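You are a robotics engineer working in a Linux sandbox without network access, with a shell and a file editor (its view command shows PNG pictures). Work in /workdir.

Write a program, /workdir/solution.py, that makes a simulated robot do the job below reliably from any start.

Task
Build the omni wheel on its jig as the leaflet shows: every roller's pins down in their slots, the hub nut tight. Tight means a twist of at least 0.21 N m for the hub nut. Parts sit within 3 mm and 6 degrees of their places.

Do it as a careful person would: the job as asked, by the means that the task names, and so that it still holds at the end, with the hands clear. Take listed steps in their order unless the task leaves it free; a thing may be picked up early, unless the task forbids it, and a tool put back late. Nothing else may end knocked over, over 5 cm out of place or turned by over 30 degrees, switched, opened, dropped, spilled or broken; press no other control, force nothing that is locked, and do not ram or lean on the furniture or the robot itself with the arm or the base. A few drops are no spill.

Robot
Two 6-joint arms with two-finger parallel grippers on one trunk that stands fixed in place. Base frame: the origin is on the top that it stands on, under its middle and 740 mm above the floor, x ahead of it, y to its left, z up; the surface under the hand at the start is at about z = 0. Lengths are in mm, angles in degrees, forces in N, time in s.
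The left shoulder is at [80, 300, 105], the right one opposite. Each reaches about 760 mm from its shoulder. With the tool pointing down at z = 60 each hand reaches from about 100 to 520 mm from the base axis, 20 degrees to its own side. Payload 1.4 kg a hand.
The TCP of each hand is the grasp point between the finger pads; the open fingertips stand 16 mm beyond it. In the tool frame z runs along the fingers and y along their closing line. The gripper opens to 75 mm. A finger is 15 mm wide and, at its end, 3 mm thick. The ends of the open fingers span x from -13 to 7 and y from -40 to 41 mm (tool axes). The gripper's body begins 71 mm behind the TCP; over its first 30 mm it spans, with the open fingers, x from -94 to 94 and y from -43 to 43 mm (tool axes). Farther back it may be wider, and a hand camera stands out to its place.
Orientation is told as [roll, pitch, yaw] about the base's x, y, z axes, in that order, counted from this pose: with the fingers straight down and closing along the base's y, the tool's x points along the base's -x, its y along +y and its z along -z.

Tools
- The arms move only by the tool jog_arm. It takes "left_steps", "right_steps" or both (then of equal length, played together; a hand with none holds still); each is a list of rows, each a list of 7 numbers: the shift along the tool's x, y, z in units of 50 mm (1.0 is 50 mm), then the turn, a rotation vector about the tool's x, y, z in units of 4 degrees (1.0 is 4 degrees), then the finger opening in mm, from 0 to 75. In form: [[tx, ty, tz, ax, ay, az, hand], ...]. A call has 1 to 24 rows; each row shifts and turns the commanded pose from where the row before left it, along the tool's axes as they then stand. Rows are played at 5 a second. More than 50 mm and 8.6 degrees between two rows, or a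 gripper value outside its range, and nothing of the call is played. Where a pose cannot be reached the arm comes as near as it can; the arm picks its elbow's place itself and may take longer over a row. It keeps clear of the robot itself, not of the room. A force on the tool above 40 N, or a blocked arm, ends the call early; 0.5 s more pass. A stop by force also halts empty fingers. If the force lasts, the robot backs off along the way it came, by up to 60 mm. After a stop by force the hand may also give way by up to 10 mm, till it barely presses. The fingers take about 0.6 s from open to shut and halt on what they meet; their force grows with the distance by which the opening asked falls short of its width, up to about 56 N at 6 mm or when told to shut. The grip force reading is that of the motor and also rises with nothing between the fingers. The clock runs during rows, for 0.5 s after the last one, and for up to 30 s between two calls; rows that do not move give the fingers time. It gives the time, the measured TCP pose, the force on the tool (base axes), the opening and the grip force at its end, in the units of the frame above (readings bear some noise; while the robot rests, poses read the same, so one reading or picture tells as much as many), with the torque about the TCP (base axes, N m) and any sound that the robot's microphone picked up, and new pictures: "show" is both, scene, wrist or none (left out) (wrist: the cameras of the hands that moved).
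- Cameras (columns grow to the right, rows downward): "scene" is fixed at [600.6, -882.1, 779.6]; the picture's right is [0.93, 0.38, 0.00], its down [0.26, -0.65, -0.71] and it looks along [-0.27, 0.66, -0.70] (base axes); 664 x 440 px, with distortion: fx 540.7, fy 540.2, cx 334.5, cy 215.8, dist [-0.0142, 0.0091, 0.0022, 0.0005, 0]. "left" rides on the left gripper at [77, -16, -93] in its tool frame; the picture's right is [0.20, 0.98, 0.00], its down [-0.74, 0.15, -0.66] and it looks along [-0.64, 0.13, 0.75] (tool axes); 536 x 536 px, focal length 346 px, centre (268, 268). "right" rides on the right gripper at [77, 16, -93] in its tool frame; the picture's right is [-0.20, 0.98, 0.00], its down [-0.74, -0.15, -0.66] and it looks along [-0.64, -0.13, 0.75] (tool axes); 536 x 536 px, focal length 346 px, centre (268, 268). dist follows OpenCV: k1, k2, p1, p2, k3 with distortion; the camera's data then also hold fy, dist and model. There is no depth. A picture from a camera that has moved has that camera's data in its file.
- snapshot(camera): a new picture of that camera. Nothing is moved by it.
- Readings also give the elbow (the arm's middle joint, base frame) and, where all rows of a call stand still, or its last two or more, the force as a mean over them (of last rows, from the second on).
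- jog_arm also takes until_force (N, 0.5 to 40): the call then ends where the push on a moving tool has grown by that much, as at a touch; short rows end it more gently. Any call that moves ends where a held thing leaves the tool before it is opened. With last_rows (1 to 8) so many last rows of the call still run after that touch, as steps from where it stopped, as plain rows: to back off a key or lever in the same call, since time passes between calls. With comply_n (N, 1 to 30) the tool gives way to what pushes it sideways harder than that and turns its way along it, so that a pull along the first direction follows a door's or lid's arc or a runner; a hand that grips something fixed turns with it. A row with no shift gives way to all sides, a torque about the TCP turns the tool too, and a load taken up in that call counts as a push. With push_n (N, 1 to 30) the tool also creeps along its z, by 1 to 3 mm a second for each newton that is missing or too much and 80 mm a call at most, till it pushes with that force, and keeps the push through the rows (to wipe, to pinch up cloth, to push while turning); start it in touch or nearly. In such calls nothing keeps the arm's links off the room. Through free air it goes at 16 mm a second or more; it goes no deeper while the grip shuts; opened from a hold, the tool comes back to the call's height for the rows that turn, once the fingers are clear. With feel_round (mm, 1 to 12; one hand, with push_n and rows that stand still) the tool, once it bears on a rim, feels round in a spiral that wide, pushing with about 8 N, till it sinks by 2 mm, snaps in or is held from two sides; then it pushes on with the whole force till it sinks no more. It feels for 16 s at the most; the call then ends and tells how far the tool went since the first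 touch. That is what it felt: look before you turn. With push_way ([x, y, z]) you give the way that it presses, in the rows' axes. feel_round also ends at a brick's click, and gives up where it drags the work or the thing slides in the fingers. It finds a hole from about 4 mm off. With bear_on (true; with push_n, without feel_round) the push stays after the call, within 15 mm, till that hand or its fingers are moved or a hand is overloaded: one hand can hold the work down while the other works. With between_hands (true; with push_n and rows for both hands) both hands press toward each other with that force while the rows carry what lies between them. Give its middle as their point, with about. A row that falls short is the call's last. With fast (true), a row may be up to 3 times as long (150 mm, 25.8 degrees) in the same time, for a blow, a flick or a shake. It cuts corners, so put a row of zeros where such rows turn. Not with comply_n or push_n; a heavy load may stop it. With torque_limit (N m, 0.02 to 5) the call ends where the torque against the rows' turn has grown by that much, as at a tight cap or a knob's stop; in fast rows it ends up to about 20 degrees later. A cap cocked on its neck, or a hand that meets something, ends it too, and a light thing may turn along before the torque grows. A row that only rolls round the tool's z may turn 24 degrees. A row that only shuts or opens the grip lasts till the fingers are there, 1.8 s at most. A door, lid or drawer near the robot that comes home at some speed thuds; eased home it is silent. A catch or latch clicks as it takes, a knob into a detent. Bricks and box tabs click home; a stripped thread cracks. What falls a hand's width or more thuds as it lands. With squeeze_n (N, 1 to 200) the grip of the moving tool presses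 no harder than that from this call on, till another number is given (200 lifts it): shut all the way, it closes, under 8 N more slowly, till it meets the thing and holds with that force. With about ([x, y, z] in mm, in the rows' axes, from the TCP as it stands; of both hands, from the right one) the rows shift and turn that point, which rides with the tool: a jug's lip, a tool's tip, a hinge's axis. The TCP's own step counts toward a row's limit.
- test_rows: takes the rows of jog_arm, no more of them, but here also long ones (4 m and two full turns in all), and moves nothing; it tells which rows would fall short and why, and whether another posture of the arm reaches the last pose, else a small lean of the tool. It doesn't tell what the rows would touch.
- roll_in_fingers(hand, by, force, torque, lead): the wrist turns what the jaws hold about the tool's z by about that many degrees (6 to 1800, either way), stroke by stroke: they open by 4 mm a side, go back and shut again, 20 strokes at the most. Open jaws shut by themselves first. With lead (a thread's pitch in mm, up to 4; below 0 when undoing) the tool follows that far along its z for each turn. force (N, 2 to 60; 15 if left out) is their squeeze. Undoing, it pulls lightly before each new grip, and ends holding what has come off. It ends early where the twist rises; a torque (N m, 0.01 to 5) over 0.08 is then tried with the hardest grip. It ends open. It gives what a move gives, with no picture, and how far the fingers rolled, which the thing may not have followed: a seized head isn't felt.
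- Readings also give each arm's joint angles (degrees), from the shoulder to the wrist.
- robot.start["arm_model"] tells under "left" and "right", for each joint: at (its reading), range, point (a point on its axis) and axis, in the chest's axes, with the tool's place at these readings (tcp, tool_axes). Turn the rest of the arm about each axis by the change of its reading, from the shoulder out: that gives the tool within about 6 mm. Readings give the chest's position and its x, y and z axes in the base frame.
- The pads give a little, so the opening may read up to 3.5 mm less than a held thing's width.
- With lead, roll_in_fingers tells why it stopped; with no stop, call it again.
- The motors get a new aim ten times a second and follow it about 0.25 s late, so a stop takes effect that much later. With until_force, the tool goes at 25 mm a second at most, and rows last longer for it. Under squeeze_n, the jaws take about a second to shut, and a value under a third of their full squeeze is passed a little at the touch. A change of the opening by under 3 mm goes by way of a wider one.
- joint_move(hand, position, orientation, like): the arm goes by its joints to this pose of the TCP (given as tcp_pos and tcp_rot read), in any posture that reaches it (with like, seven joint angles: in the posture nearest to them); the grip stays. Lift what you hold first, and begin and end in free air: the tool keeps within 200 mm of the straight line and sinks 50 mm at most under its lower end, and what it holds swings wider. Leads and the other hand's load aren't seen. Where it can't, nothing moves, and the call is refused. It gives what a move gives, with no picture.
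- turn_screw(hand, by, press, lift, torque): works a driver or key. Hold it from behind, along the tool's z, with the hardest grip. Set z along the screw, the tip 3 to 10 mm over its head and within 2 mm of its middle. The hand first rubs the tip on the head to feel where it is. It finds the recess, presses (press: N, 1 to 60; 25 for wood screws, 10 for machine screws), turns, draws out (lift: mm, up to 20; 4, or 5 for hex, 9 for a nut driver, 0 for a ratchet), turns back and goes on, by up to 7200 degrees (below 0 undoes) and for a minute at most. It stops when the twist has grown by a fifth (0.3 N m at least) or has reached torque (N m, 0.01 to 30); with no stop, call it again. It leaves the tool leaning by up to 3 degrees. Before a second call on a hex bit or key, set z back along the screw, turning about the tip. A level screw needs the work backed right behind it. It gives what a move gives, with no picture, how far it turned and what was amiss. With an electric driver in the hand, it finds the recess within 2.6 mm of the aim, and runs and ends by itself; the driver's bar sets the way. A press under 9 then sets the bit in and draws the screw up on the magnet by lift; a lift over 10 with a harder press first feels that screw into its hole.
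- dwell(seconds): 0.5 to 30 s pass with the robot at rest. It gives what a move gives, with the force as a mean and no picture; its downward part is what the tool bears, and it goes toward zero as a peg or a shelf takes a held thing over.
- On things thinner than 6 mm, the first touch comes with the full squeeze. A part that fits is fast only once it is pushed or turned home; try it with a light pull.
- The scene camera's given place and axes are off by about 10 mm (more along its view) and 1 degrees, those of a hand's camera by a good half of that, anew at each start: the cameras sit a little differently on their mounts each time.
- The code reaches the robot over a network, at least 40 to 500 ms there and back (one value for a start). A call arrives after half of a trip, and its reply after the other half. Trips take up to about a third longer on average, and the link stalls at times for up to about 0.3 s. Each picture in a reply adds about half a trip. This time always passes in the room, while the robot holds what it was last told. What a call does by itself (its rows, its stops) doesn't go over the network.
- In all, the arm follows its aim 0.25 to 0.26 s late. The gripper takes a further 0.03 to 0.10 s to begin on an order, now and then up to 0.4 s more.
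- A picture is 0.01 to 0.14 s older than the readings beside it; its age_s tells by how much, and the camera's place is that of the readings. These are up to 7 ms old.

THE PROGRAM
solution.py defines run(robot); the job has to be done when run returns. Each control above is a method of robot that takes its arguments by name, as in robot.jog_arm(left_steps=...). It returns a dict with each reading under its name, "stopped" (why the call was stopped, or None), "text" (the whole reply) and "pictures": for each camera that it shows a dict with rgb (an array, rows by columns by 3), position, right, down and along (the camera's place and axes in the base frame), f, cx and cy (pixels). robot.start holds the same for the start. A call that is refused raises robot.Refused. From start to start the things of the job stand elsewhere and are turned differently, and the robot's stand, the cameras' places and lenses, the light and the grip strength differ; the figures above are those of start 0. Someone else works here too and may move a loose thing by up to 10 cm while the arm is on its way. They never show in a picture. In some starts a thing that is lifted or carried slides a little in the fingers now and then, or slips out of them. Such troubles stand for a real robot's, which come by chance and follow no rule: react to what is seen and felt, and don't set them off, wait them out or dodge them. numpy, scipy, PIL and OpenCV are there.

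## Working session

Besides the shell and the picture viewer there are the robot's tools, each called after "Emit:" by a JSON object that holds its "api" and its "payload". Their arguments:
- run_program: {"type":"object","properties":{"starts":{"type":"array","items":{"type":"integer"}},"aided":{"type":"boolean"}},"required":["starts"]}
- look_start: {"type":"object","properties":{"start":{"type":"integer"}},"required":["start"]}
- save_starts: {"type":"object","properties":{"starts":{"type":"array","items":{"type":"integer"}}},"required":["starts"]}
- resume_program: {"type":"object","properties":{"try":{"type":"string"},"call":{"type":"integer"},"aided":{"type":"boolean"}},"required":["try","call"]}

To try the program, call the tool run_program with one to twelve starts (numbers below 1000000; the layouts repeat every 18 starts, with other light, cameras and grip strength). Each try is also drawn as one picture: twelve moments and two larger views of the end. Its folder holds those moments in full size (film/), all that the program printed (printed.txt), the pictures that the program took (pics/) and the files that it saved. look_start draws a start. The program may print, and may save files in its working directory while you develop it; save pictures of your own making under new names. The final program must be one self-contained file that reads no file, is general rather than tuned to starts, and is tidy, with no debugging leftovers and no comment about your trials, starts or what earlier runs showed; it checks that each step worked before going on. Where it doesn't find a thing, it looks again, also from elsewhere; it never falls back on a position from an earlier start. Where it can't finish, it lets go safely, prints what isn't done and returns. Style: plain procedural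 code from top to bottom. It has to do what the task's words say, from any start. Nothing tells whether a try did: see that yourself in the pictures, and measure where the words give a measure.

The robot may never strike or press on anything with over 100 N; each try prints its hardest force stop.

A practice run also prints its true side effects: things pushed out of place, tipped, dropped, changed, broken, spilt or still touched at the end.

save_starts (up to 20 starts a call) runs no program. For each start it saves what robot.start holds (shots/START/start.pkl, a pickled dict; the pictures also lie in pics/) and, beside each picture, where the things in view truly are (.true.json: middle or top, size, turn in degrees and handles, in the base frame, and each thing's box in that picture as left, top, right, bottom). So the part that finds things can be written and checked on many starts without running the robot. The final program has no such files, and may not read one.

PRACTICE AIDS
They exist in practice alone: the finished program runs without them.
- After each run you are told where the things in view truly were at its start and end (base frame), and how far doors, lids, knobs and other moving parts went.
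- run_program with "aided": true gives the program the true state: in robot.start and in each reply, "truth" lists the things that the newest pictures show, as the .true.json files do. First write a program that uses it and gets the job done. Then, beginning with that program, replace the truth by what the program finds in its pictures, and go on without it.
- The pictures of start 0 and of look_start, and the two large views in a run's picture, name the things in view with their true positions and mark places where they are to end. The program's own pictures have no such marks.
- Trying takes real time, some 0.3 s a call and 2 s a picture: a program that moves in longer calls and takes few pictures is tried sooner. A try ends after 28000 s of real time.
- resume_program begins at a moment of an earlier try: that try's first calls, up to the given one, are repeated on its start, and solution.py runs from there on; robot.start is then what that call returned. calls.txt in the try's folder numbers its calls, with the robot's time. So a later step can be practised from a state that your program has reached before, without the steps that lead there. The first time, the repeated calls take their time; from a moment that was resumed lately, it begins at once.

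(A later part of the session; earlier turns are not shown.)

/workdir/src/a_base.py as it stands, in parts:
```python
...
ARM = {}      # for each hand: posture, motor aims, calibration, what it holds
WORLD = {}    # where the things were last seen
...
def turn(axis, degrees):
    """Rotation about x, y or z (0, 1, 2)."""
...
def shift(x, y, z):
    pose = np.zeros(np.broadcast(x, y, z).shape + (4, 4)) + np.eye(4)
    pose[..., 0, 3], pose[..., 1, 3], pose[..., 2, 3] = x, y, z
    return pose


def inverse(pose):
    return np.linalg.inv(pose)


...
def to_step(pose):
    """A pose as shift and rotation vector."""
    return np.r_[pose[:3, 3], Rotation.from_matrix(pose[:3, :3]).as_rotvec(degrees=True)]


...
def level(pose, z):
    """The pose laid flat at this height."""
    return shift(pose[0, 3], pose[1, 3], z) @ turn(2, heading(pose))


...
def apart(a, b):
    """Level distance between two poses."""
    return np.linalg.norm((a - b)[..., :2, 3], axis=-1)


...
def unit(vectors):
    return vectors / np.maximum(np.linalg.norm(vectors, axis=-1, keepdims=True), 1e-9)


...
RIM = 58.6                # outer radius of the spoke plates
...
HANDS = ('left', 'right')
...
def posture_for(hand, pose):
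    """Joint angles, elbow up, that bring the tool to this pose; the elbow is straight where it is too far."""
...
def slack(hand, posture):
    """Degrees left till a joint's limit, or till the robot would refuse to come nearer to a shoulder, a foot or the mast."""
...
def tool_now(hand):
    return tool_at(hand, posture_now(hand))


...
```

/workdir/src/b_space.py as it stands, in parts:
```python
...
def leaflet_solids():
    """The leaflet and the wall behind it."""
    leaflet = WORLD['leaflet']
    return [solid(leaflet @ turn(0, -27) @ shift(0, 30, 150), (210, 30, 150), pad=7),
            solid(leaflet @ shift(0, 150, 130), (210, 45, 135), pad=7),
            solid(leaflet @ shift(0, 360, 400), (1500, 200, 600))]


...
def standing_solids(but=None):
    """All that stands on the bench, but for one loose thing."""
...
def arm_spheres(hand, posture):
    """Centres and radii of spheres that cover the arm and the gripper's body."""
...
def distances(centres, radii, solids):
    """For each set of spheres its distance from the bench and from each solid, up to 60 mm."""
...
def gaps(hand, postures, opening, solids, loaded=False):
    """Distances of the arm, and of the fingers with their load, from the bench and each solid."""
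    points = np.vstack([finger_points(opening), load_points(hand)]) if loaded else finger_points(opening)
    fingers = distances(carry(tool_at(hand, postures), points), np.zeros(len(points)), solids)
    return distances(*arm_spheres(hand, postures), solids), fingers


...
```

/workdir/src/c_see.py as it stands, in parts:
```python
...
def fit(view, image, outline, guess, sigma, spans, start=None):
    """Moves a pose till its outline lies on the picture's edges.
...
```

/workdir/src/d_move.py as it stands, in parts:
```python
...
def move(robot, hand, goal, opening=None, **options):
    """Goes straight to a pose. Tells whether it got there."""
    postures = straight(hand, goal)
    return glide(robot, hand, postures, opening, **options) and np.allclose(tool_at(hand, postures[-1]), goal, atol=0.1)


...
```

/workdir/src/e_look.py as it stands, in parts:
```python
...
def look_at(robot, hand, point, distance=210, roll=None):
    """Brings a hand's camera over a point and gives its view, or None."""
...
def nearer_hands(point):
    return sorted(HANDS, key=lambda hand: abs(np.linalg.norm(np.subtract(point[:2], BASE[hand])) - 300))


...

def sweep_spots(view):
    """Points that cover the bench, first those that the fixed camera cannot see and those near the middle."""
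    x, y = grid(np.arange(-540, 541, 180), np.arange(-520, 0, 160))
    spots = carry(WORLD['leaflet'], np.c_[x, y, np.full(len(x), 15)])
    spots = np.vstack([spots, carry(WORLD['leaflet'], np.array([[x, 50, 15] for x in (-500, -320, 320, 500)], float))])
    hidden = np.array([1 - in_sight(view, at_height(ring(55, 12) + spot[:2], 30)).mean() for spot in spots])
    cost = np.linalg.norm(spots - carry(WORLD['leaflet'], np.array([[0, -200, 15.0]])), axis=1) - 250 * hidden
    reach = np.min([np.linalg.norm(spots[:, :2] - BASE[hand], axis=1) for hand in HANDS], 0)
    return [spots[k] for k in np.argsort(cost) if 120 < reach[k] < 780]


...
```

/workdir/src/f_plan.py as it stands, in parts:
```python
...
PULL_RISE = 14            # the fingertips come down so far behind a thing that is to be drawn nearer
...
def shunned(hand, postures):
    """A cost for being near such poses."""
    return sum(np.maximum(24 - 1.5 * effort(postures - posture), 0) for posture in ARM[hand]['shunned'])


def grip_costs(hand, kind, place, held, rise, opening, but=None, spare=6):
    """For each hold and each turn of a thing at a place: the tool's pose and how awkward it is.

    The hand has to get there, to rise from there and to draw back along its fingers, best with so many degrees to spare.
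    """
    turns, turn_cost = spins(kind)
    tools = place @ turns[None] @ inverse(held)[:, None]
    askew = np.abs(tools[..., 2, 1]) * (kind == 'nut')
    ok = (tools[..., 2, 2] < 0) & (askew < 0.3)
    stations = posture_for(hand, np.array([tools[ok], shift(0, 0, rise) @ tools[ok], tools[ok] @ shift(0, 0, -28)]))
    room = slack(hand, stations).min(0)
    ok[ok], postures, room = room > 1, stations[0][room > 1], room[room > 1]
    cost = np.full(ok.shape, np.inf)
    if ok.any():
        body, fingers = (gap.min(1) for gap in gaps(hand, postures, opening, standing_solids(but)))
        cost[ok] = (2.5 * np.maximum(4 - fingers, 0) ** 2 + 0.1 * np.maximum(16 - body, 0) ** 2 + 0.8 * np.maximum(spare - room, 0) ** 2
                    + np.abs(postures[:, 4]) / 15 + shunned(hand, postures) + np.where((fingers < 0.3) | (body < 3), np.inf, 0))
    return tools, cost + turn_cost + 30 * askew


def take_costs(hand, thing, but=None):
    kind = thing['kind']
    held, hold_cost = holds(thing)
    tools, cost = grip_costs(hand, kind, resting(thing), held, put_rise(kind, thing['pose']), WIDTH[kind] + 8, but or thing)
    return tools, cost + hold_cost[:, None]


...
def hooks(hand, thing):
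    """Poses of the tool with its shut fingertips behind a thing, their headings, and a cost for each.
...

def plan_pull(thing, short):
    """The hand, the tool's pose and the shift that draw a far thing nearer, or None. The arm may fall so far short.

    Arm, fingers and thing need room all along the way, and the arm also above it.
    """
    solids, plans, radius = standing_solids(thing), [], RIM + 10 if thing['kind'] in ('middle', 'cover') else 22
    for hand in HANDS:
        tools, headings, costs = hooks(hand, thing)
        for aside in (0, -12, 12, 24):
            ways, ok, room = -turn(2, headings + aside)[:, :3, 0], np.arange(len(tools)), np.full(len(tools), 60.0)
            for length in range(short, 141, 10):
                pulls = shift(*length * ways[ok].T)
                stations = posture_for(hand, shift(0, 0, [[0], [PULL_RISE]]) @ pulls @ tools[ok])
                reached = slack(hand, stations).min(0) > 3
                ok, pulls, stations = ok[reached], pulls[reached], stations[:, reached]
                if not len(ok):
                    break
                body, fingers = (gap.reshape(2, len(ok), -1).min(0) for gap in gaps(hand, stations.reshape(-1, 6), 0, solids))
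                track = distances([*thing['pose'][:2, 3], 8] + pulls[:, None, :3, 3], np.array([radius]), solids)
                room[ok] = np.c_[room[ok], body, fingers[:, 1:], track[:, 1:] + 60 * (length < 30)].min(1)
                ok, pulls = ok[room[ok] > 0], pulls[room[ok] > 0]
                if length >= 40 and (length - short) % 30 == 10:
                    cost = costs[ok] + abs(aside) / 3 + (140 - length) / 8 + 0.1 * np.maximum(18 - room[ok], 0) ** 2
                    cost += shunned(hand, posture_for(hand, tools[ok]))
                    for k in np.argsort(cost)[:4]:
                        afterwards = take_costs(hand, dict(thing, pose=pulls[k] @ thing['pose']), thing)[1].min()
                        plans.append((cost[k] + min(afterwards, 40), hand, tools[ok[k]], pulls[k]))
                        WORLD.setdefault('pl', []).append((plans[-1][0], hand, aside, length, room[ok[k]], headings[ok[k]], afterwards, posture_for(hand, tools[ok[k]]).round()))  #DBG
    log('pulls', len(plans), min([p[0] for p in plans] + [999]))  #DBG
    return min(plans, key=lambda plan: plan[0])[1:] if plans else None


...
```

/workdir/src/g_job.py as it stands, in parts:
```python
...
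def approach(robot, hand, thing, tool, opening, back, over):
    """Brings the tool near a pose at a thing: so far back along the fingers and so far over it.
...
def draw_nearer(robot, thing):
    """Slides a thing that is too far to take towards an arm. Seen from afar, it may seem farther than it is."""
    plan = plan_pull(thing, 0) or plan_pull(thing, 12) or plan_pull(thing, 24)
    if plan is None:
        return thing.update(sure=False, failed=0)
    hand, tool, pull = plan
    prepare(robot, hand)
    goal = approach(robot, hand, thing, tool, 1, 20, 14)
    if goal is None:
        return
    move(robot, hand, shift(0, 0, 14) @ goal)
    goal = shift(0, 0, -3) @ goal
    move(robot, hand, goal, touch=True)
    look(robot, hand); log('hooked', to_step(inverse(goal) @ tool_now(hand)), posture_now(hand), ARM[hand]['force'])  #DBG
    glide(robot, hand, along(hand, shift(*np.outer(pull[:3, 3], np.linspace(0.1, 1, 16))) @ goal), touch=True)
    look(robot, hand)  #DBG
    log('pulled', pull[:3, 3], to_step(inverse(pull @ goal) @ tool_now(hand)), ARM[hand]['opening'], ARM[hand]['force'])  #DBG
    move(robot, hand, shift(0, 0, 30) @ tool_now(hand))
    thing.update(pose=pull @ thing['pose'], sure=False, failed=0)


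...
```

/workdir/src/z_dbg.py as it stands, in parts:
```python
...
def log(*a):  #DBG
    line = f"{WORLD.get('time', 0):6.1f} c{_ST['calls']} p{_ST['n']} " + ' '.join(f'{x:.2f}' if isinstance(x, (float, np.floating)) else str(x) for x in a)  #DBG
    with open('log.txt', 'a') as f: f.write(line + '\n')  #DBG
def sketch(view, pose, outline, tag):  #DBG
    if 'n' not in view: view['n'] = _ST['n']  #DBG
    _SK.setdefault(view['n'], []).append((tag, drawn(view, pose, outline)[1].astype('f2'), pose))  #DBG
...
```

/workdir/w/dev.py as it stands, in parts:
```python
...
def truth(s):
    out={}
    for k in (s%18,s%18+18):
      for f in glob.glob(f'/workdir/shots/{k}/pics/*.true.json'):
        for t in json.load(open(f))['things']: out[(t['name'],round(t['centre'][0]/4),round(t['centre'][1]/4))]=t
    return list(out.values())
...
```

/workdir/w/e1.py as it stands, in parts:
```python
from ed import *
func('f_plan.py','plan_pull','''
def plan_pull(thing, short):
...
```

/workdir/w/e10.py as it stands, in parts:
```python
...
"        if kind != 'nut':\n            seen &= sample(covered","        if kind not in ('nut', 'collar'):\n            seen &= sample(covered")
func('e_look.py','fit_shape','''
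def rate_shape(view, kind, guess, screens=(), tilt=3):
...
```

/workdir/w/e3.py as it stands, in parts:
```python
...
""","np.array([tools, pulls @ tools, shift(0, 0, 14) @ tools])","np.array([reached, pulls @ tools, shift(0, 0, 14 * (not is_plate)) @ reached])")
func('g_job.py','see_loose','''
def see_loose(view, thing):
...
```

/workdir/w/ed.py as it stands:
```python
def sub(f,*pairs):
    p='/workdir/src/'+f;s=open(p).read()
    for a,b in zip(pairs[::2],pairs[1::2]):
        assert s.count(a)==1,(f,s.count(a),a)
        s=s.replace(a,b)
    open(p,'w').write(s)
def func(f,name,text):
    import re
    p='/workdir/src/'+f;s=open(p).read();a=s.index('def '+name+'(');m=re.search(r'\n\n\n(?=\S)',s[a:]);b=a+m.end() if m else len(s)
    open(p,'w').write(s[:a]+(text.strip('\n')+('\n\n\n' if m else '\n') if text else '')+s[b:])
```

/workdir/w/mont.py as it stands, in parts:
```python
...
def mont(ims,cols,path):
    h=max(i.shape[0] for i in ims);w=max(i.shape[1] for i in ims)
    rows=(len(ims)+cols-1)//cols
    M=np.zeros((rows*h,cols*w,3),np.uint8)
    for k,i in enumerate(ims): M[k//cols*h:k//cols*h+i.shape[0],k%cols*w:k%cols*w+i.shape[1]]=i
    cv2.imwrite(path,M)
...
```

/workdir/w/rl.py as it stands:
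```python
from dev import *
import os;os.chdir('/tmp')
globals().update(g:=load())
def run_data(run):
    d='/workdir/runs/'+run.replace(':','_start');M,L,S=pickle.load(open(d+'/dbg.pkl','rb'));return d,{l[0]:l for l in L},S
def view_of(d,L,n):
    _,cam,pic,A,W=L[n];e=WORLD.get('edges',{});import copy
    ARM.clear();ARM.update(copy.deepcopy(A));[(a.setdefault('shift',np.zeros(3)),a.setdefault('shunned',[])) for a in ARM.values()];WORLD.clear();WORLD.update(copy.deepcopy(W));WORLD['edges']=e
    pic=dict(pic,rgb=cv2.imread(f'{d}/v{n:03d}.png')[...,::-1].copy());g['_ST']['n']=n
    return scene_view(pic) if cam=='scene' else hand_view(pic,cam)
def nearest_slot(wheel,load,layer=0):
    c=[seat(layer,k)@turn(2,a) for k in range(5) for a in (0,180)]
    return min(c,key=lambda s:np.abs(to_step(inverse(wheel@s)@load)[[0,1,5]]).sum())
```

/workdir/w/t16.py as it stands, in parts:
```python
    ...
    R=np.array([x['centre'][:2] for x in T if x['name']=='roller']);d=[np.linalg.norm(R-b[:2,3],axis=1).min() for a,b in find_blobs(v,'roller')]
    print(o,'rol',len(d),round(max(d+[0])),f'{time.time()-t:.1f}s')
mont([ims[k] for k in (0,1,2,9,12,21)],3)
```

```bash
cd /workdir/w; cat > e2.py <<'E'
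from ed import *
func('f_plan.py','plan_pull','''
def plan_pull(thing, short):
    """The hand, the tool's pose and the shift that draw a far thing nearer, or None. The arm may fall so far short.

    Arm, fingers and thing need room all along the way, not just at its ends.
    """
    solids, plans, radius = standing_solids(thing), [], RIM + 10 if thing['kind'] in ('middle', 'cover') else 22
    for hand in HANDS:
        tools, headings, costs = hooks(hand, thing)
        costs = costs + shunned(hand, posture_for(hand, tools))
        for aside in (0, -12, 12, -24, 24):
            ways, ok, room = -turn(2, headings + aside)[:, :3, 0], np.arange(len(tools)), np.full(len(tools), 60.0)
            for length in range(0, 141, 10):
                stations = stations_at(hand, shift(*max(length, short) * ways[ok].T) @ tools[ok], PULL_RISE)[:2 if length else 3]
                reached = slack(hand, stations).min(0) > 3
                ok, stations = ok[reached], stations[:, reached]
                if not len(ok):
                    break
                body, fingers = (gap.reshape(len(stations), len(ok), -1).min(0) for gap in gaps(hand, np.vstack(stations), 0, solids))
                track = distances([*thing['pose'][:2, 3], 8] + length * ways[ok, None], np.array([radius]), solids)
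                room[ok] = np.c_[room[ok], body, fingers[:, 1:], track[:, 1:] + max(30 - length, 0)].min(1)
                ok = ok[room[ok] > 0]
                cost = costs + abs(aside) / 3 + (140 - length) / 8 + 0.1 * np.maximum(18 - room, 0) ** 2
                for k in ok[np.argsort(cost[ok])[:4 * (length in (40, 70, 100, 140))]]:
                    pull = shift(*length * ways[k])
                    afterwards = take_costs(hand, dict(thing, pose=pull @ thing['pose']), thing)[1].min()
                    plans.append((cost[k] + min(afterwards, 40), hand, tools[k], pull))
                    if 'pl' in WORLD: WORLD['pl'].append((plans[-1][0], hand, aside, length, room[k], headings[k], afterwards, posture_for(hand, tools[k]).round()))  #DBG
    log('pulls', len(plans), min([p[0] for p in plans] + [999]))  #DBG
    return min(plans, key=lambda plan: plan[0])[1:] if plans else None
''')
sub('f_plan.py','''def grip_costs(''','''def stations_at(hand, tools, rise):
    """Postures for these poses of the tool, for the tool so far above them, and for it drawn back along its fingers."""
    return posture_for(hand, np.array([tools, shift(0, 0, rise) @ tools, tools @ shift(0, 0, -28)]))


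def grip_costs(''',
'''    stations = posture_for(hand, np.array([tools[ok], shift(0, 0, rise) @ tools[ok], tools[ok] @ shift(0, 0, -28)]))
    room = slack(hand, stations).min(0)
    ok[ok], postures, room = room > 1, stations[0][room > 1], room[room > 1]
''','''    stations = stations_at(hand, tools[ok], rise)
    room = slack(hand, stations).min(0)
    ok[ok], (postures, _, drawn_back), room = room > 1, stations[:, room > 1], room[room > 1]
''',
'''gaps(hand, postures, opening, standing_solids(but)))
        cost[ok] =''','''gaps(hand, postures, opening, standing_solids(but)))
        body = np.minimum(body, distances(*arm_spheres(hand, drawn_back), leaflet_solids())[:, 1:].min(1) + 3)
        cost[ok] =''')
sub('g_job.py',"approach(robot, hand, thing, tool, 1, 20, 14)","approach(robot, hand, thing, tool, 1, 20, PULL_RISE)",
"    move(robot, hand, shift(0, 0, 14) @ goal)\n","    move(robot, hand, shift(0, 0, PULL_RISE) @ goal)\n")
E
python3 e2.py; grep -l "pulls" ../runs/04[0-6]_*/log.txt | while read f; do echo $f $(grep -E "pulls" $f | cut -c1-50 | tr '\n' '|'); done
cat > lf4.py <<'E'
from rl import *
import re
for f in sorted(glob.glob('/workdir/runs/04[1-6]_*/log.txt')):
    for line in open(f):
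        if ' pulls ' in line:
            run=f.split('/')[-2].replace('_start',':'); n=int(re.search(r' p(\d+) ',line).group(1))
            d,L,S=run_data(run)
            if n+1 not in L: continue
            view_of(d,L,n+1)
            kind='nut' if WORLD['stage']=='cover' else ('middle' if WORLD['stage']=='hub' else 'cover')
            th=[t for t in WORLD['loose'] if t['kind']==kind]
            if not th: print(run,'none'); continue
            th=th[0]; WORLD['pl']=[]; t=time.time(); plan_pull(th,0) or plan_pull(th,12) or plan_pull(th,24)
            print(run,int(run.split(':')[1])%18,kind,th['pose'][:2,3].round(),line.split()[-2:],f'{time.time()-t:.1f}s',len(WORLD['pl']))
            for x in sorted(WORLD['pl'],key=lambda x:x[0])[:2]: print('     ',[round(float(a),1) if isinstance(a,(float,np.floating)) else a for a in x])
E
python3 lf4.py
```

```text
../runs/040_start113/log.txt 301.6 c169 p70 pulls 0 999| 301.6 c169 p70 pulls 16 86.05| 321.6 c177 p73 pulls 4 87.36| 341.8 c186 p76 pulls 0 999| 341.8 c186 p76 pulls 19 86.46| 360.3 c194 p79 pulls 0 999| 360.3 c194 p79 pulls 10 96.01| 380.4 c203 p82 pulls 0 999| 380.4 c203 p82 pulls 16 85.60| 399.4 c211 p85 pulls 0 999| 399.4 c211 p85 pulls 15 96.70| 437.3 c229 p91 pulls 0 999| 437.3 c229 p91 pulls 3 127.88| 447.9 c234 p93 pulls 0 999| 447.9 c234 p93 pulls 9 87.35| 482.9 c249 p100 pulls 0 999| 482.9 c249 p100 pulls 3 128.03| 495.4 c256 p103 pulls 0 999| 495.4 c256 p103 pulls 3 128.32| 504.1 c262 p105 pulls 0 999| 504.1 c262 p105 pulls 3 134.28| 510.7 c267 p107 pulls 0 999| 510.7 c267 p107 pulls 9 96.76| 529.4 c275 p110 pulls 0 999| 529.4 c275 p110 pulls 2 118.07| 547.8 c283 p113 pulls 0 999| 547.8 c283 p113 pulls 9 107.07| 566.7 c291 p116 pulls 0 999| 566.7 c291 p116 pulls 2 111.10| 584.9 c299 p119 pulls 0 999|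 584.9 c299 p119 pulls 3 145.75| 600.3 c308 p123 pulls 0 999| 600.3 c308 p123 pulls 11 113.43| 618.4 c316 p126 pulls 0 999| 618.4 c316 p126 pulls 2 118.00| 635.9 c324 p129 pulls 0 999| 635.9 c324 p129 pulls 0 999| 635.9 c324 p129 pulls 31 81.38| 654.2 c332 p132 pulls 0 999| 654.2 c332 p132 pulls 2 110.59| 673.5 c341 p135 pulls 0 999| 673.5 c341 p135 pulls 9 120.28| 699.3 c351 p139 pulls 0 999| 699.3 c351 p139 pulls 14 86.89| 713.8 c357 p141 pulls 0 999| 713.8 c357 p141 pulls 2 112.37| 733.3 c366 p144 pulls 0 999| 733.3 c366 p144 pulls 9 140.93| 758.7 c377 p149 pulls 0 999| 758.7 c377 p149 pulls 0 999| 758.7 c377 p149 pulls 0 999|
../runs/040_start123/log.txt 624.7 c383 p159 pulls 0 999| 624.7 c383 p159 pulls 0 999| 624.7 c383 p159 pulls 0 999|
../runs/041_start113/log.txt 301.6 c169 p70 pulls 72 61.09|
../runs/042_start113/log.txt 447.9 c234 p93 pulls 72 65.10|
../runs/043_start123/log.txt 624.3 c383 p159 pulls 18 94.96|
../runs/044_start124/log.txt 573.5 c355 p147 pulls 48 71.32|
../runs/044_start131/log.txt 315.5 c174 p71 pulls 89 59.16|
../runs/046_start141/log.txt 763.4 c388 p162 pulls 44 78.41|
../runs/046_start159/log.txt 665.3 c354 p143 pulls 43 75.40|
../runs/046_start177/log.txt 544.5 c339 p140 pulls 44 72.34|
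041:113 5 middle [731.0  -4.0] ['72', '61.09'] 9.0s 153
      [59.0, 'right', 0, 140, 21.0, 38.9, 7.0, array([ 21.0,  74.0,  28.0,  28.0, -14.0, -97.0])]
      [59.2, 'right', 0, 140, 21.4, 24.9, 7.2, array([23.0, 71.0, 35.0, 23.0, -2.0, 84.0])]
042:113 5 middle [746.0  17.0] ['72', '65.10'] 6.2s 160
      [63.6, 'right', 0, 140, 23.7, 11.4, 8.6, array([22.0, 73.0, 33.0, 20.0,  8.0, 91.0])]
      [65.5, 'left', 0, 140, 17.2, 7.4, 9.2, array([ -24.0,   68.0,   43.0,   19.0,  -25.0, -104.0])]
043:123 15 nut [748.0 244.0] ['18', '94.96'] 0.8s 4
      [143.1, 'left', 24, 40, 0.8, -14.6, inf, array([-7.0, 71.0, 37.0, 21.0,  6.0, 90.0])]
      [150.8, 'left', 24, 40, 3.7, 25.4, inf, array([ -7.0,  74.0,  31.0,  26.0, -25.0, -85.0])]
044:124 16 nut [ 779.0 -268.0] ['48', '71.32'] 4.6s 80
      [71.3, 'right', 0, 140, 12.8, 12.6, 6.6, array([  4.0,  76.0,  35.0,  10.0,  -7.0, -89.0])]
      [71.5, 'right', 0, 140, 12.8, -7.4, 6.8, array([ 1.0, 76.0, 35.0, 10.0,  7.0, 89.0])]
044:131 5 middle [732.0  -1.0] ['89', '59.16'] 9.3s 153
      [59.2, 'right', 0, 140, 22.9, 24.9, 7.2, array([23.0, 72.0, 32.0, 24.0, -2.0, 84.0])]
      [62.3, 'right', 0, 140, 16.9, 24.9, 7.2, array([23.0, 68.0, 43.0, 15.0, -2.0, 84.0])]
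046:141 15 nut [746.0 243.0] ['44', '78.41'] 1.1s 27
      [97.5, 'left', 24, 40, 7.8, -14.7, 13.5, array([-7.0, 70.0, 39.0, 20.0,  6.0, 90.0])]
      [101.3, 'left', 24, 40, 7.4, -14.7, 13.5, array([-7.0, 67.0, 47.0, 12.0,  6.0, 90.0])]
046:159 15 nut [749.0 242.0] ['43', '75.40'] 1.3s 32
      [102.6, 'left', 12, 40, 6.7, -14.8, 20.3, array([-7.0, 71.0, 37.0, 21.0,  6.0, 90.0])]
      [107.2, 'left', 24, 140, 8.7, 35.2, 12.6, array([-10.0,  72.0,  37.0,  20.0, -38.0, -91.0])]
046:177 15 nut [745.0 244.0] ['44', '72.34'] 1.1s 26
      [93.9, 'left', 24, 40, 9.9, -14.6, 13.9, array([-7.0, 69.0, 41.0, 19.0,  6.0, 90.0])]
      [100.6, 'left', 24, 40, 8.9, -14.6, 13.9, array([-7.0, 71.0, 34.0, 27.0,  6.0, 90.0])]
```

```bash
cd /workdir; sed -n 1,275p src/c_see.py
```

```text
# ---------------------------------------------------------------- pictures

def colour_gain(picture):
    """Gains that give the bench top its usual blue in this camera's pictures."""
    rgb = picture['rgb'].astype(np.float32)
    blue = (rgb[..., 2] - rgb[..., 0]) / (rgb.sum(2) + 30)
    return np.float32([78, 100, 125]) / np.median(rgb[blue > 0.6 * np.percentile(blue, 92)], 0)


def camera_pose(picture):
    pose = shift(*picture['position'])
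    pose[:3, :3] = Rotation.from_matrix(np.c_[picture['right'], picture['down'], picture['along']]).as_matrix()
    return pose


def make_view(picture, gain, pose, hand=None):
    """A picture with its camera and with maps of the colours that matter, each from 0 to 1."""
    rgb = cv2.GaussianBlur(picture['rgb'].astype(np.float32) * gain, (0, 0), 0.6)
    red, green, blue = cv2.split(rgb)
    total = red + green + blue + 15
    bench = np.clip(((blue - red) / total - 0.04) / 0.06, 0, 1)
    orange = np.clip(((red - green) / total - 0.12) / 0.1, 0, 1) * (red - green > 1.25 * (green - blue))
    brass = np.clip(((green - blue) / total - 0.08) / 0.08, 0, 1) * (red - green < 1.25 * (green - blue)) * (red > green)
    shade = total / np.median(total[bench > 0.9]) if (bench > 0.9).mean() > 0.05 else total / 330
    return {'pose': pose, 'hand': hand, 'size': np.array(red.shape[::-1]),
            'focal': np.array([picture['f'], picture.get('fy', picture['f'])]),
            'middle': np.array([picture['cx'], picture['cy']]) - 0.5, 'dist': picture.get('dist', np.zeros(5)),
            'tones': 255 * (rgb / 255) ** 0.7, 'warmth': red - blue, 'bench': bench, 'orange': orange, 'brass': brass,
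            'dark': np.clip((0.75 - shade) / 0.2, 0, 1) * (1 - brass),
            'light': np.clip((shade - 0.8) / 0.3, 0, 1) * (1 - bench) * (1 - orange),
            'hidden': np.zeros(red.shape, np.uint8)}


def project(view, points):
    """Pixels of points in the base frame; far outside for those that the camera does not face."""
    local = (points - view['pose'][:3, 3]) @ view['pose'][:3, :3]
    x, y = np.moveaxis(local[..., :2] / np.maximum(local[..., 2:], 1), -1, 0)
    k1, k2, p1, p2, k3 = view['dist']
    r2 = np.minimum(x * x + y * y, 1.5)
    radial = 1 + r2 * (k1 + r2 * (k2 + r2 * k3))
    bent = np.stack([x * radial + 2 * p1 * x * y + p2 * (r2 + 2 * x * x),
                     y * radial + 2 * p2 * x * y + p1 * (r2 + 2 * y * y)], -1)
    return np.where(local[..., 2:] > 5, np.clip(bent * view['focal'] + view['middle'], -3000, 3000), -3000)


def ray_to(view, pixel, z):
    """The point at this height that a pixel shows."""
    (fx, fy), (cx, cy) = view['focal'], view['middle']
    flat = cv2.undistortPoints(np.array([[pixel]], float), np.array([[fx, 0, cx], [0, fy, cy], [0, 0, 1]]),
                               np.array(view['dist'], float))[0, 0]
    ray, eye = view['pose'][:3, :3] @ [*flat, 1], view['pose'][:3, 3]
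    return eye + ray * (z - eye[2]) / min(ray[2], -1e-3)


def sample(image, pixels, outside=0.0):
    pixels = np.atleast_3d(pixels) if pixels.ndim == 3 else pixels[None]
    return cv2.remap(image, np.float32(pixels), None, cv2.INTER_LINEAR, borderValue=outside)


def in_sight(view, points, border=4):
    """Which points lie in the picture and not behind the robot."""
    pixels = project(view, points)
    inside = ((pixels > border) & (pixels < view['size'] - 1 - border)).all(-1)
    if len(points):
        in_front = carry(inverse(view['tool']), points)[:, 0] > 8.5 if view['hand'] else False
        inside &= in_front | (sample(view['hidden'], pixels)[0] == 0)
    return inside


def behind(eye, points, solids):
    """Which points are inside one of these solids, or hidden from the eye by one."""
    reach = np.linalg.norm(eye - points, axis=1, keepdims=True)
    rays = points[:, None] + unit(eye - points)[:, None] * np.minimum(np.arange(0, 500, 12.0), reach - 30)[..., None]
    return distances(rays, np.zeros(rays.shape[1]), solids)[:, 1:].min(1) < 4


def scene_view(picture):
    """The view of the fixed camera with the robot masked."""
    view = make_view(picture, WORLD['gain'], WORLD['scene_fix'] @ camera_pose(picture))
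    balls = [(shift(13, 0, 98) @ turn(1, -18.9) @ [0, 0, z, 1], 22) for z in range(0, 500, 20)]
    balls += [((8, 0, 25), 50), ((10, 0, 70), 35), ((-115, 0, 630), 75)]
    for hand in HANDS:
        balls += list(zip(*arm_spheres(hand, posture_now(hand)))) + [((*BASE[hand], z), 50) for z in (30, 90, 150)]
        balls += [(point, 8) for point in carry(tool_now(hand), finger_points(ARM[hand]['opening']))]
    for centre, radius in balls:
        centre = np.array(centre[:3], float)
        size = max(radius + 4, 14) * view['focal'][0] / max((centre - view['pose'][:3, 3]) @ view['pose'][:3, 2], 100)
        cv2.circle(view['hidden'], tuple(np.int32(project(view, centre[None])[0]).tolist()), int(size + 1), 1, -1)
    return view


# ---------------------------------------------------------------- fitting outlines

def edge_offsets(image, pixels, normals, span):
    """How far along each normal the nearest strong edge lies, and where there is one.

    In a picture of one channel only edges count at which it falls along the normal.
    """
    steps = np.arange(-span - 1, span + 1.01, 0.5)
    tangents = normals[:, ::-1] * [-1, 1]
    profile = sum(cv2.remap(image, np.float32((pixels + k * tangents)[:, None] + normals[:, None] * steps[:, None]),
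                            None, cv2.INTER_CUBIC, borderMode=cv2.BORDER_REPLICATE) for k in (-1, 0, 1)) / 3
    change = profile[:, :-2] - profile[:, 2:]
    slope = np.linalg.norm(change, axis=2) if image.ndim == 3 else np.maximum(change, 0)
    peak = (slope[:, 1:-1] >= slope[:, 2:]) & (slope[:, 1:-1] > slope[:, :-2])
    best = np.argmax(peak * np.sqrt(slope[:, 1:-1]) * np.exp(-(steps[2:-2] / span) ** 2), 1)
    rows = np.arange(len(pixels))
    a, b, c = (slope[rows, best + k] for k in range(3))
    return steps[2:-2][best] + 0.25 * (a - c) / np.minimum(a - 2 * b + c, -1e-6), peak[rows, best] & (b > 5)


def drawn(view, pose, outline):
    """The outline's points that can be seen: in its own frame, as pixels, and their normals in the picture."""
    points, tangents = outline(pose)
    seen = in_sight(view, carry(pose, points))
    points, tangents = points[seen], tangents[seen]
    pixels = project(view, carry(pose, points))
    onward = project(view, carry(pose, points + 0.2 * tangents)) - pixels
    return points, pixels, unit(onward[:, ::-1] * [1, -1])


def fit(view, image, outline, guess, sigma, spans, start=None):
    """Moves a pose till its outline lies on the picture's edges.

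    sigma tells how far it may stray from the guess (mm, degrees). Returns the pose and the
    share of the outline that found its edge.
    """
    pose, share = guess if start is None else start, 0.0
    for span in spans:
        points, pixels, normals = drawn(view, pose, outline)
        if len(points) < 12:
            return pose, 0.0
        offsets, found = edge_offsets(image, pixels, normals, span)
        targets, scale = pixels + normals * offsets[:, None], max(0.35, span / 5)
        for _ in range(4):
            trials = np.array([pose] + [pose @ from_step(0.05 * e) for e in np.eye(6)])
            misses = ((project(view, carry(trials, points)) - targets) * normals).sum(-1)
            miss, jacobian = misses[0], (misses[1:] - misses[0]) / 0.05
            weight = found / (scale ** 2 + miss ** 2) * min(1, 60 / len(points))
            pull = to_step(inverse(guess) @ pose) / np.square(sigma)
            pose = pose @ from_step(-np.linalg.solve((jacobian * weight) @ jacobian.T + np.diag(1 / np.square(sigma)),
                                                     (jacobian * weight) @ miss + pull))
        share = np.mean(found & (np.abs(miss) < 0.9))
    return pose, share


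def slide(view, outline, pose, reach, yaws=(0,)):
    """Shifts a pose across the picture, by up to so many pixels, to where most edges run its way."""
    dx, dy = (cv2.Sobel(view['tones'], -1, *order) / 8 for order in ((1, 0), (0, 1)))
    maps = np.array([cv2.GaussianBlur(np.minimum(np.linalg.norm(dx * np.cos(a) + dy * np.sin(a), axis=2), 10), (0, 0), 1.5)
                     for a in np.arange(6, dtype=np.float32) * np.pi / 6])
    maps = np.pad(maps - maps.mean(0), ((0, 0), (reach, reach), (reach, reach)))
    eye, best = view['pose'][:3, 3], (-np.inf, pose)
    for yaw, farther in zip(*grid(yaws, (-0.03, 0, 0.03) if reach > 12 else (0,))):
        trial = shift(*farther * (pose[:3, 3] - eye)) @ pose @ turn(2, yaw)
        points, pixels, normals = drawn(view, trial, outline)
        if len(points) < 12:
            continue
        kinds = np.round(np.arctan2(normals[:, 1], normals[:, 0]) / np.pi * 6).astype(int) % 6
        marks = list(zip(kinds, np.round(pixels).astype(int)))[::len(points) // 250 + 1]
        score = sum(maps[k, y:y + 2 * reach + 1, x:x + 2 * reach + 1] for k, (x, y) in marks) / len(marks)
        if score.max() > best[0]:
            offset = np.array(np.unravel_index(score.argmax(), score.shape))[::-1] - reach
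            depth = (carry(trial, points).mean(0) - eye) @ view['pose'][:3, 2]
            best = score.max(), shift(*view['pose'][:3, :2] @ (offset * depth / view['focal'])) @ trial
    return best[1]


def shape_edges(kind):
    """Points and tangents along the fixed edges of a shape, and a bitmap of each of its prisms."""
    if kind not in WORLD['edges']:
        lines, bitmaps = [], []
        for corners, z0, z1, shown in SHAPES[kind]:
            after = np.roll(corners, -1, 0)
            sharp = np.maximum(np.hypot(*corners.T), np.hypot(*after.T)) > (20 if 'u' in shown or len(corners) > 48 else 0)
            for letters, z in (('b', z0), ('th', z1)):
                if set(letters) & set(shown):
                    lines += list(zip(at_height(corners[sharp], z), at_height(after[sharp], z)))
            if 'u' in shown:
                bend = (unit(after - corners) * unit(corners - np.roll(corners, 1, 0))).sum(1) < 0.8
                lines += list(zip(at_height(corners[bend & sharp], z0), at_height(corners[bend & sharp], z1)))
            bitmap = cv2.fillPoly(np.zeros((640, 640), np.uint8), [np.int32(corners * 5 + 320.5)], 1)
            bitmaps.append((cv2.erode(bitmap, np.ones((3, 3), np.uint8)), z0, z1))
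        points = [np.linspace(a, b, int(np.linalg.norm(b - a) / 1.8) + 3)[1:-1] for a, b in lines]
        tangents = [np.tile(unit(b - a), (len(p), 1)) for (a, b), p in zip(lines, points)]
        WORLD['edges'][kind] = np.vstack(points), np.vstack(tangents), bitmaps
    return WORLD['edges'][kind]


def unhidden(kind, points, eye):
    """Which points the eye sees past the shape; all in the shape's frame."""
    seen, rays = np.ones(len(points), bool), eye - points
    for bitmap, z0, z1 in shape_edges(kind)[2]:
        if z1 > z0:
            part = (np.linspace(z0 + 0.15, z1 - 0.15, int(min(z1 - z0, 12)) + 3)[:, None] - points[:, 2]) / rays[:, 2]
            cell = np.clip((points[:, :2] + part[..., None] * rays[:, :2]) * 5 + 320.5, 0, 639).astype(int)
            seen &= ~((part > 0.001) & (bitmap[cell[..., 1], cell[..., 0]] > 0)).any(0)
    return seen


def shape_outline(view, kind, screens=()):
    """Gives for a pose the edges of a plate or the nut that neither it, rollers nor the screens hide."""
    covered = cv2.dilate(view['orange'], np.ones((7, 7), np.uint8))

    def outline(pose):
        eye = (inverse(pose) @ view['pose'])[:3, 3]
        points, tangents, _ = shape_edges(kind)
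        for corners, z0, z1, shown in SHAPES[kind]:
            if 's' in shown:
                radius = corners[0, 0]
                angle, side, z = np.arctan2(eye[1], eye[0]), *grid((-1, 1), np.arange(z0 + 1.5, z1 - 1, 1.5))
                angle = angle + side * np.arccos(min(radius / np.hypot(*eye[:2]), 1))
                points = np.vstack([points, np.c_[radius * np.cos(angle), radius * np.sin(angle), z]])
                tangents = np.vstack([tangents, np.tile([0, 0, 1], (len(z), 1))])
        seen = unhidden(kind, points, eye)
        if kind not in ('nut', 'collar'):
            seen &= sample(covered, project(view, carry(pose, points)))[0] < 0.5
        for other, place in screens:
            seen &= unhidden(other, carry(inverse(place) @ pose, points), (inverse(place) @ view['pose'])[:3, 3])
        return points[seen], tangents[seen]
    return outline


def roller_outline(view, bare=False):
    """Gives for a pose the outline of a roller's barrel; of a bare one also the underside of its near end."""
    def outline(pose):
        eye = (inverse(pose) @ view['pose'])[:3, 3]
        x = np.linspace(1.5 - BARREL_HALF, BARREL_HALF - 1.5, 22)
        slope = -2 * (BARREL - BARREL_END) * x / BARREL_HALF ** 2
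        radius, facing = BARREL + slope * x / 2, np.arctan2(eye[2], eye[1])
        width = np.arccos(np.clip((radius + slope * (eye[0] - x)) / np.hypot(*eye[1:]), -1, 1))
        curves = [np.c_[x, radius * np.cos(facing + s * width), radius * np.sin(facing + s * width)] for s in (-1, 1)]
        for end, side in [(-1, 0), (1, 0)] + [(np.sign(eye[0]), np.pi)] * bool(bare and abs(eye[0]) > 2 * BARREL_HALF):
            arc = facing + side + np.linspace(-1.1, 1.1, 14)
            curves.append(np.c_[np.full(14, end * BARREL_HALF), BARREL_END * np.cos(arc), BARREL_END * np.sin(arc)])
        points, tangents = np.vstack(curves), np.vstack([np.gradient(c, axis=0) for c in curves])
        outward = np.sign((np.cross(tangents, eye - points) * points).sum(1))
        return points, -unit(tangents) * outward[:, None]
    return outline


# ---------------------------------------------------------------- the hand cameras

FINGER_EDGES = np.array([[[7.1, 2.7, 16], [7.2, 7.5, -11.7]], [[7.2, 7.5, -11.7], [7.4, 26.3, -57.3]],
                         [[-5.6, -0.3, 13.9], [-51.2, 2.3, -37.4]]])


def find_eye(view, tool, opening):
    """Where the hand's camera really sits in the tool's frame, from the fingers in its picture."""
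    ends = np.vstack([(FINGER_EDGES + [0, opening / 2, 0]) * [1, side, 1] for side in (-1, 1)])
    eye = inverse(tool) @ view['pose']
    points = carry(inverse(eye), np.vstack([np.linspace(a, b, 26)[3:-3] for a, b in ends]))
    tangents = np.repeat(unit(ends[:, 1] - ends[:, 0]), 20, 0) @ eye[:3, :3]
    dx, dy = (cv2.Sobel(view['tones'], -1, *order) / 8 for order in ((1, 0), (0, 1)))
    strength = cv2.GaussianBlur(np.minimum(np.sqrt((dx ** 2 + dy ** 2).sum(2)), 14), (0, 0), 2)
    steps, fits = np.arange(-16, 16.1, 1), []
    for depth in np.arange(-24, 25, 3):
        trials = view['pose'] @ shift(*grid(steps, steps), depth)
        start = trials[sample(strength, project(view, carry(trials, points))).mean(1).argmax()]
        fits.append(fit(view, view['tones'], lambda _: (points, tangents), view['pose'], [6, 6, 6, 0.4, 0.4, 0.4], (6, 4, 2, 2), start))
    pose, share = max(fits, key=lambda f: f[1])
    return eye @ inverse(pose) @ view['pose'], share


def hand_view(picture, hand):
    """The view of a hand's camera, placed by the arm's posture, with its gripper masked."""
    arm, tool = ARM[hand], tool_now(hand)
    view = make_view(picture, arm['gain'], tool @ arm['eye'], hand)
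    view['tool'] = tool
    tip = [[7.3, -0.5, 17], [7.3, 3, 17], [-6, -0.5, 15], [-6, 3, 15]]
    knee = [[7.3, -0.5, -12], [7.3, 7.8, -12], [-29, -0.5, -12], [-29, 7.8, -12]]
    root = [[7.3, -0.5, -62], [7.3, 29, -62], [-72, 2, -62], [-72, 29, -62]]
    hulls = [(np.array(part) + [0, arm['opening'] / 2, 0]) * [1, side, 1] for part in (tip + knee, knee + root) for side in (-1, 1)]
    hulls.append(np.stack(grid((-96, 12), (-60, 60), (-63, -90)), 1))
    for hull in hulls:
```

```bash
cd /workdir/w; cat > e3.py <<'E'
from ed import *
sub('e_look.py','''def sweep_spots(view):''','''def fit_leaflet(view):
    """The leaflet's pose from its front edge and the feet of its sides against the bench, or None."""
    corners = np.array([[210, 56, 110], [210, 0, 0], [-210, 0, 0], [-210, 56, 110.0]])
    points = np.vstack([np.linspace(a, b, 42)[2:-2] for a, b in zip(corners, corners[1:])])
    edges = points, np.repeat(unit(np.diff(corners, axis=0)), 38, 0)
    paper = cv2.GaussianBlur(100 - 100 * view['bench'], (0, 0), 1)
    pose, share = fit(view, paper, lambda _: edges, WORLD['leaflet'], [15, 15, 2, 0.5, 0.5, 2], (60, 40, 20, 10, 5, 3))
    sketch(view, pose, lambda _: edges, f'leaflet {share:.2f}')  #DBG
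    log('leaflet', share, to_step(inverse(WORLD['leaflet']) @ pose))  #DBG
    return level(pose, 0) if share > 0.5 else None


def check_leaflet(robot, place):
    """Measures the leaflet from close by if a hand has to pass one of its corners to get to this place."""
    for corner in WORLD['leaflet'] @ shift([-210, 210], -25, 0):
        view = look_at(robot, nearer_hands(place[:3, 3])[0], corner[:3, 3], 260) if apart(corner, place) < 200 else None
        pose = None if view is None else fit_leaflet(view)
        if pose is not None:
            WORLD['leaflet'] = pose


def sweep_spots(view):''')
E
python3 e3.py; cat > lf5.py <<'E'
from rl import *
ims=[]
for run in sys.argv[1:]:
    d,L,S=run_data(run); s=int(run.split(':')[1])
    t=[x for x in truth(s) if x['name']=='leaflet'][0]
    T=shift(*t['centre'][:2],0)@turn(2,t['yaw'])@shift(0,-96.5,0)
    for n in L:
        if L[n][1]=='scene' or n<12 or L[n][4]['stage']=='cover' and n>{'046:141':162,'046:159':143,'046:177':140}.get(run,999): continue
        _,cam,pic,A,W=L[n]; ARM.clear(); ARM.update(A); eye=tool_now(cam)@A[cam]['eye']
        ok=False
        for x in (-210,210):
            c=(inverse(eye)@T@[x,0,0,1])[:3]; u=346*c[:2]/c[2]+268
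            if c[2]>0 and c[2]<420 and 30<u[0]<506 and 20<u[1]<300: ok=x
        if not ok: continue
        v=view_of(d,L,n); g['_SK'].clear(); p=fit_leaflet(v)
        e0=to_step(inverse(T@shift(ok,0,0))@WORLD['leaflet']@shift(ok,0,0))[[0,1,5]]
        tag,px,P=list(g['_SK'].values())[0][0]
        print(run,n,cam,ok,'before',e0,'after',to_step(inverse(T@shift(ok,0,0))@P@shift(ok,0,0)),tag,len(px))
        im=cv2.imread(f'{d}/v{n:03d}.png')
        for u in px.astype('f'): cv2.circle(im,tuple(np.int32(u+.5).tolist()),2,(0,255,0),-1)
        cv2.putText(im,f'{run} {n} {tag}',(3,20),0,.7,(0,255,255),2); ims.append(cv2.resize(im,None,fx=.6,fy=.6,interpolation=cv2.INTER_AREA))
mont(ims[:20],5)
E
python3 lf5.py 046:141 046:159 046:177 040:123 044:131 044:127 044:129 | cut -c1-160 | head -50
```

```text
046:141 148 left 210 before [ 9.4 -9.8 -1.0] after [ 1.8 -4.4  5.0 -1.3 -1.3 -0.9] leaflet 0.96 67
046:141 150 left 210 before [ 9.4 -9.8 -1.0] after [ 2.6  1.3  2.9 -2.0 -0.8 -0.3] leaflet 0.82 51
046:141 162 left 210 before [ 9.4 -9.8 -1.0] after [ 5.4  3.2  2.7 -0.9 -0.8  2.8] leaflet 0.95 42
046:159 128 left 210 before [  6.4 -10.0  -1.0] after [ 3.6 -0.9  5.7 -1.5 -1.5 -0.8] leaflet 1.00 60
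046:159 130 left 210 before [  6.4 -10.0  -1.0] after [ 3.3  1.0  3.3 -2.0 -0.8 -0.6] leaflet 0.89 47
046:159 143 left 210 before [  6.4 -10.0  -1.0] after [ 5.0  1.3  2.6 -0.3 -0.7  0.2] leaflet 1.00 31
046:177 127 left 210 before [  6.1 -10.6  -2.0] after [ 1.8 -5.1  4.7 -1.2 -1.3 -1.1] leaflet 0.97 66
046:177 129 left 210 before [  6.1 -10.6  -2.0] after [ 2.0  0.3  3.3 -2.1 -0.9 -0.5] leaflet 0.87 47
040:123 73 left -210 before [18.7 -1.3 -2.0] after [-9.8  1.0 -0.5 -0.0 -0.1 -0.5] leaflet 0.56 43
040:123 142 left 210 before [ 18.4 -16.0  -2.0] after [ 2.1 -4.1  5.0 -1.3 -1.3 -1.0] leaflet 1.00 56
040:123 144 left 210 before [ 18.4 -16.0  -2.0] after [ 3.9  2.2  2.6 -1.9 -0.8 -0.1] leaflet 0.91 43
040:123 159 left 210 before [ 18.4 -16.0  -2.0] after [ 4.8  1.6  3.3 -0.2 -0.9  0.2] leaflet 1.00 33
044:131 124 left -210 before [-7.1  1.3 -1.0] after [-1.2  4.0  0.2 -0.2  0.1 -1.5] leaflet 0.96 25
044:131 125 left -210 before [-7.1  1.3 -1.0] after [-3.8  4.6  0.3 -0.2  0.1 -1.8] leaflet 1.00 22
044:131 126 left -210 before [-7.1  1.3 -1.0] after [-1.7  2.9  0.1 -0.2  0.1 -1.6] leaflet 1.00 21
044:131 127 left -210 before [-7.1  1.3 -1.0] after [-1.6  4.3  0.1 -0.2  0.1 -1.7] leaflet 1.00 22
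044:131 128 left -210 before [-7.1  1.3 -1.0] after [-1.4  5.6  0.2 -0.2  0.1 -1.8] leaflet 0.96 24
044:131 129 left -210 before [-7.1  1.3 -1.0] after [-2.6  5.8  0.2 -0.2  0.1 -1.6] leaflet 1.00 25
044:131 130 left -210 before [-7.1  1.3 -1.0] after [-2.4  5.4  0.2 -0.2  0.1 -1.7] leaflet 1.00 25
044:131 131 left -210 before [-7.1  1.3 -1.0] after [-0.4  4.5  0.1 -0.2  0.1 -1.9] leaflet 1.00 23
044:131 132 left -210 before [-7.1  1.3 -1.0] after [-1.2  4.5  0.2 -0.2  0.1 -1.8] leaflet 1.00 23
044:131 133 left -210 before [-7.1  1.3 -1.0] after [-1.2  4.5  0.2 -0.2  0.1 -1.9] leaflet 1.00 23
044:131 134 left -210 before [-7.1  1.3 -1.0] after [-2.8  3.5  0.2 -0.2  0.1 -1.4] leaflet 1.00 26
044:131 135 left -210 before [-7.1  1.3 -1.0] after [-2.7  4.3  0.2 -0.2  0.1 -1.5] leaflet 1.00 25
044:131 136 left -210 before [-7.1  1.3 -1.0] after [-0.4  3.6  0.1 -0.2  0.1 -1.7] leaflet 0.96 24
044:131 137 left -210 before [-7.1  1.3 -1.0] after [-1.1  3.0  0.1 -0.2  0.1 -1.5] leaflet 0.96 24
044:131 138 left -210 before [-7.1  1.3 -1.0] after [-2.4  4.1  0.2 -0.2  0.1 -1.8] leaflet 1.00 23
044:131 139 left -210 before [-7.1  1.3 -1.0] after [-2.1  3.5  0.1 -0.1  0.1 -1.6] leaflet 1.00 20
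044:131 140 left -210 before [-7.1  1.3 -1.0] after [-2.1  2.8  0.0 -0.1  0.0 -1.5] leaflet 1.00 17
044:131 141 left -210 before [-7.1  1.3 -1.0] after [-0.3  4.5  0.2 -0.2  0.1 -1.6] leaflet 0.96 25
044:131 207 right -210 before [-7.1  1.3 -1.0] after [-5.4  1.6 -0.3 -0.1 -0.1  0.5] leaflet 1.00 28
044:127 14 right 210 before [-11.1  -4.8  -2.0] after [ 1.2  5.8  1.7 -0.4 -0.4  0.5] leaflet 1.00 33
044:127 76 right -210 before [-10.9   9.8  -2.0] after [-6.7  6.1 -0.2 -0.0 -0.0 -1.5] leaflet 0.71 45
044:127 79 right -210 before [-10.9   9.8  -2.0] after [-2.1 -0.2  2.0 -1.1 -0.4 -0.2] leaflet 0.73 90
044:127 89 right 210 before [-11.1  -4.8  -2.0] after [ 2.2  5.8  1.8 -0.4 -0.4  0.5] leaflet 1.00 35
044:127 144 right 210 before [-11.1  -4.8  -2.0] after [ 2.6  5.2  1.9 -0.5 -0.4  0.2] leaflet 1.00 37
044:127 146 right 210 before [-11.1  -4.8  -2.0] after [ 3.1  2.5  3.4 -1.1 -0.9  0.3] leaflet 0.94 31
044:127 149 right 210 before [-11.1  -4.8  -2.0] after [ 4.4  3.8  2.5 -0.7 -0.6  0.5] leaflet 0.92 26
044:127 150 right 210 before [-11.1  -4.8  -2.0] after [ 1.1  1.1  4.2 -0.7 -1.1 -0.2] leaflet 1.00 51
044:127 152 right 210 before [-11.1  -4.8  -2.0] after [ 4.2  5.5  1.3 -0.1 -0.3  0.6] leaflet 0.97 32
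044:127 162 right 210 before [-11.1  -4.8  -2.0] after [ 1.0  5.6  2.0 -0.5 -0.5  0.4] leaflet 1.00 39
044:127 167 right 210 before [-11.1  -4.8  -2.0] after [11.4  4.7  0.2 -0.0 -0.1  1.6] leaflet 0.44 64
044:127 168 right 210 before [-11.1  -4.8  -2.0] after [-11.1  -4.8   0.0   0.0   0.0  -2.0] leaflet 0.00 2
044:127 177 right -210 before [-10.9   9.8  -2.0] after [-5.8  0.8  0.1 -0.4  0.1  0.6] leaflet 1.00 23
044:127 180 right -210 before [-10.9   9.8  -2.0] after [-9.0  1.9  0.1 -0.4  0.0  0.5] leaflet 1.00 22
044:127 181 right -210 before [-10.9   9.8  -2.0] after [-7.6  1.2 -0.1 -0.3  0.0  0.5] leaflet 1.00 20
044:127 182 right -210 before [-10.9   9.8  -2.0] after [-7.1  1.7 -0.1 -0.3 -0.0  0.4] leaflet 1.00 20
044:127 183 right -210 before [-10.9   9.8  -2.0] after [-7.8  1.5  0.1 -0.4  0.0  0.4] leaflet 1.00 21
044:127 184 right -210 before [-10.9   9.8  -2.0] after [-8.0  0.8  0.0 -0.4  0.0  0.7] leaflet 1.00 21
044:127 185 right -210 before [-10.9   9.8  -2.0] after [-8.9  1.4  0.1 -0.4  0.0  0.3] leaflet 1.00 21
```

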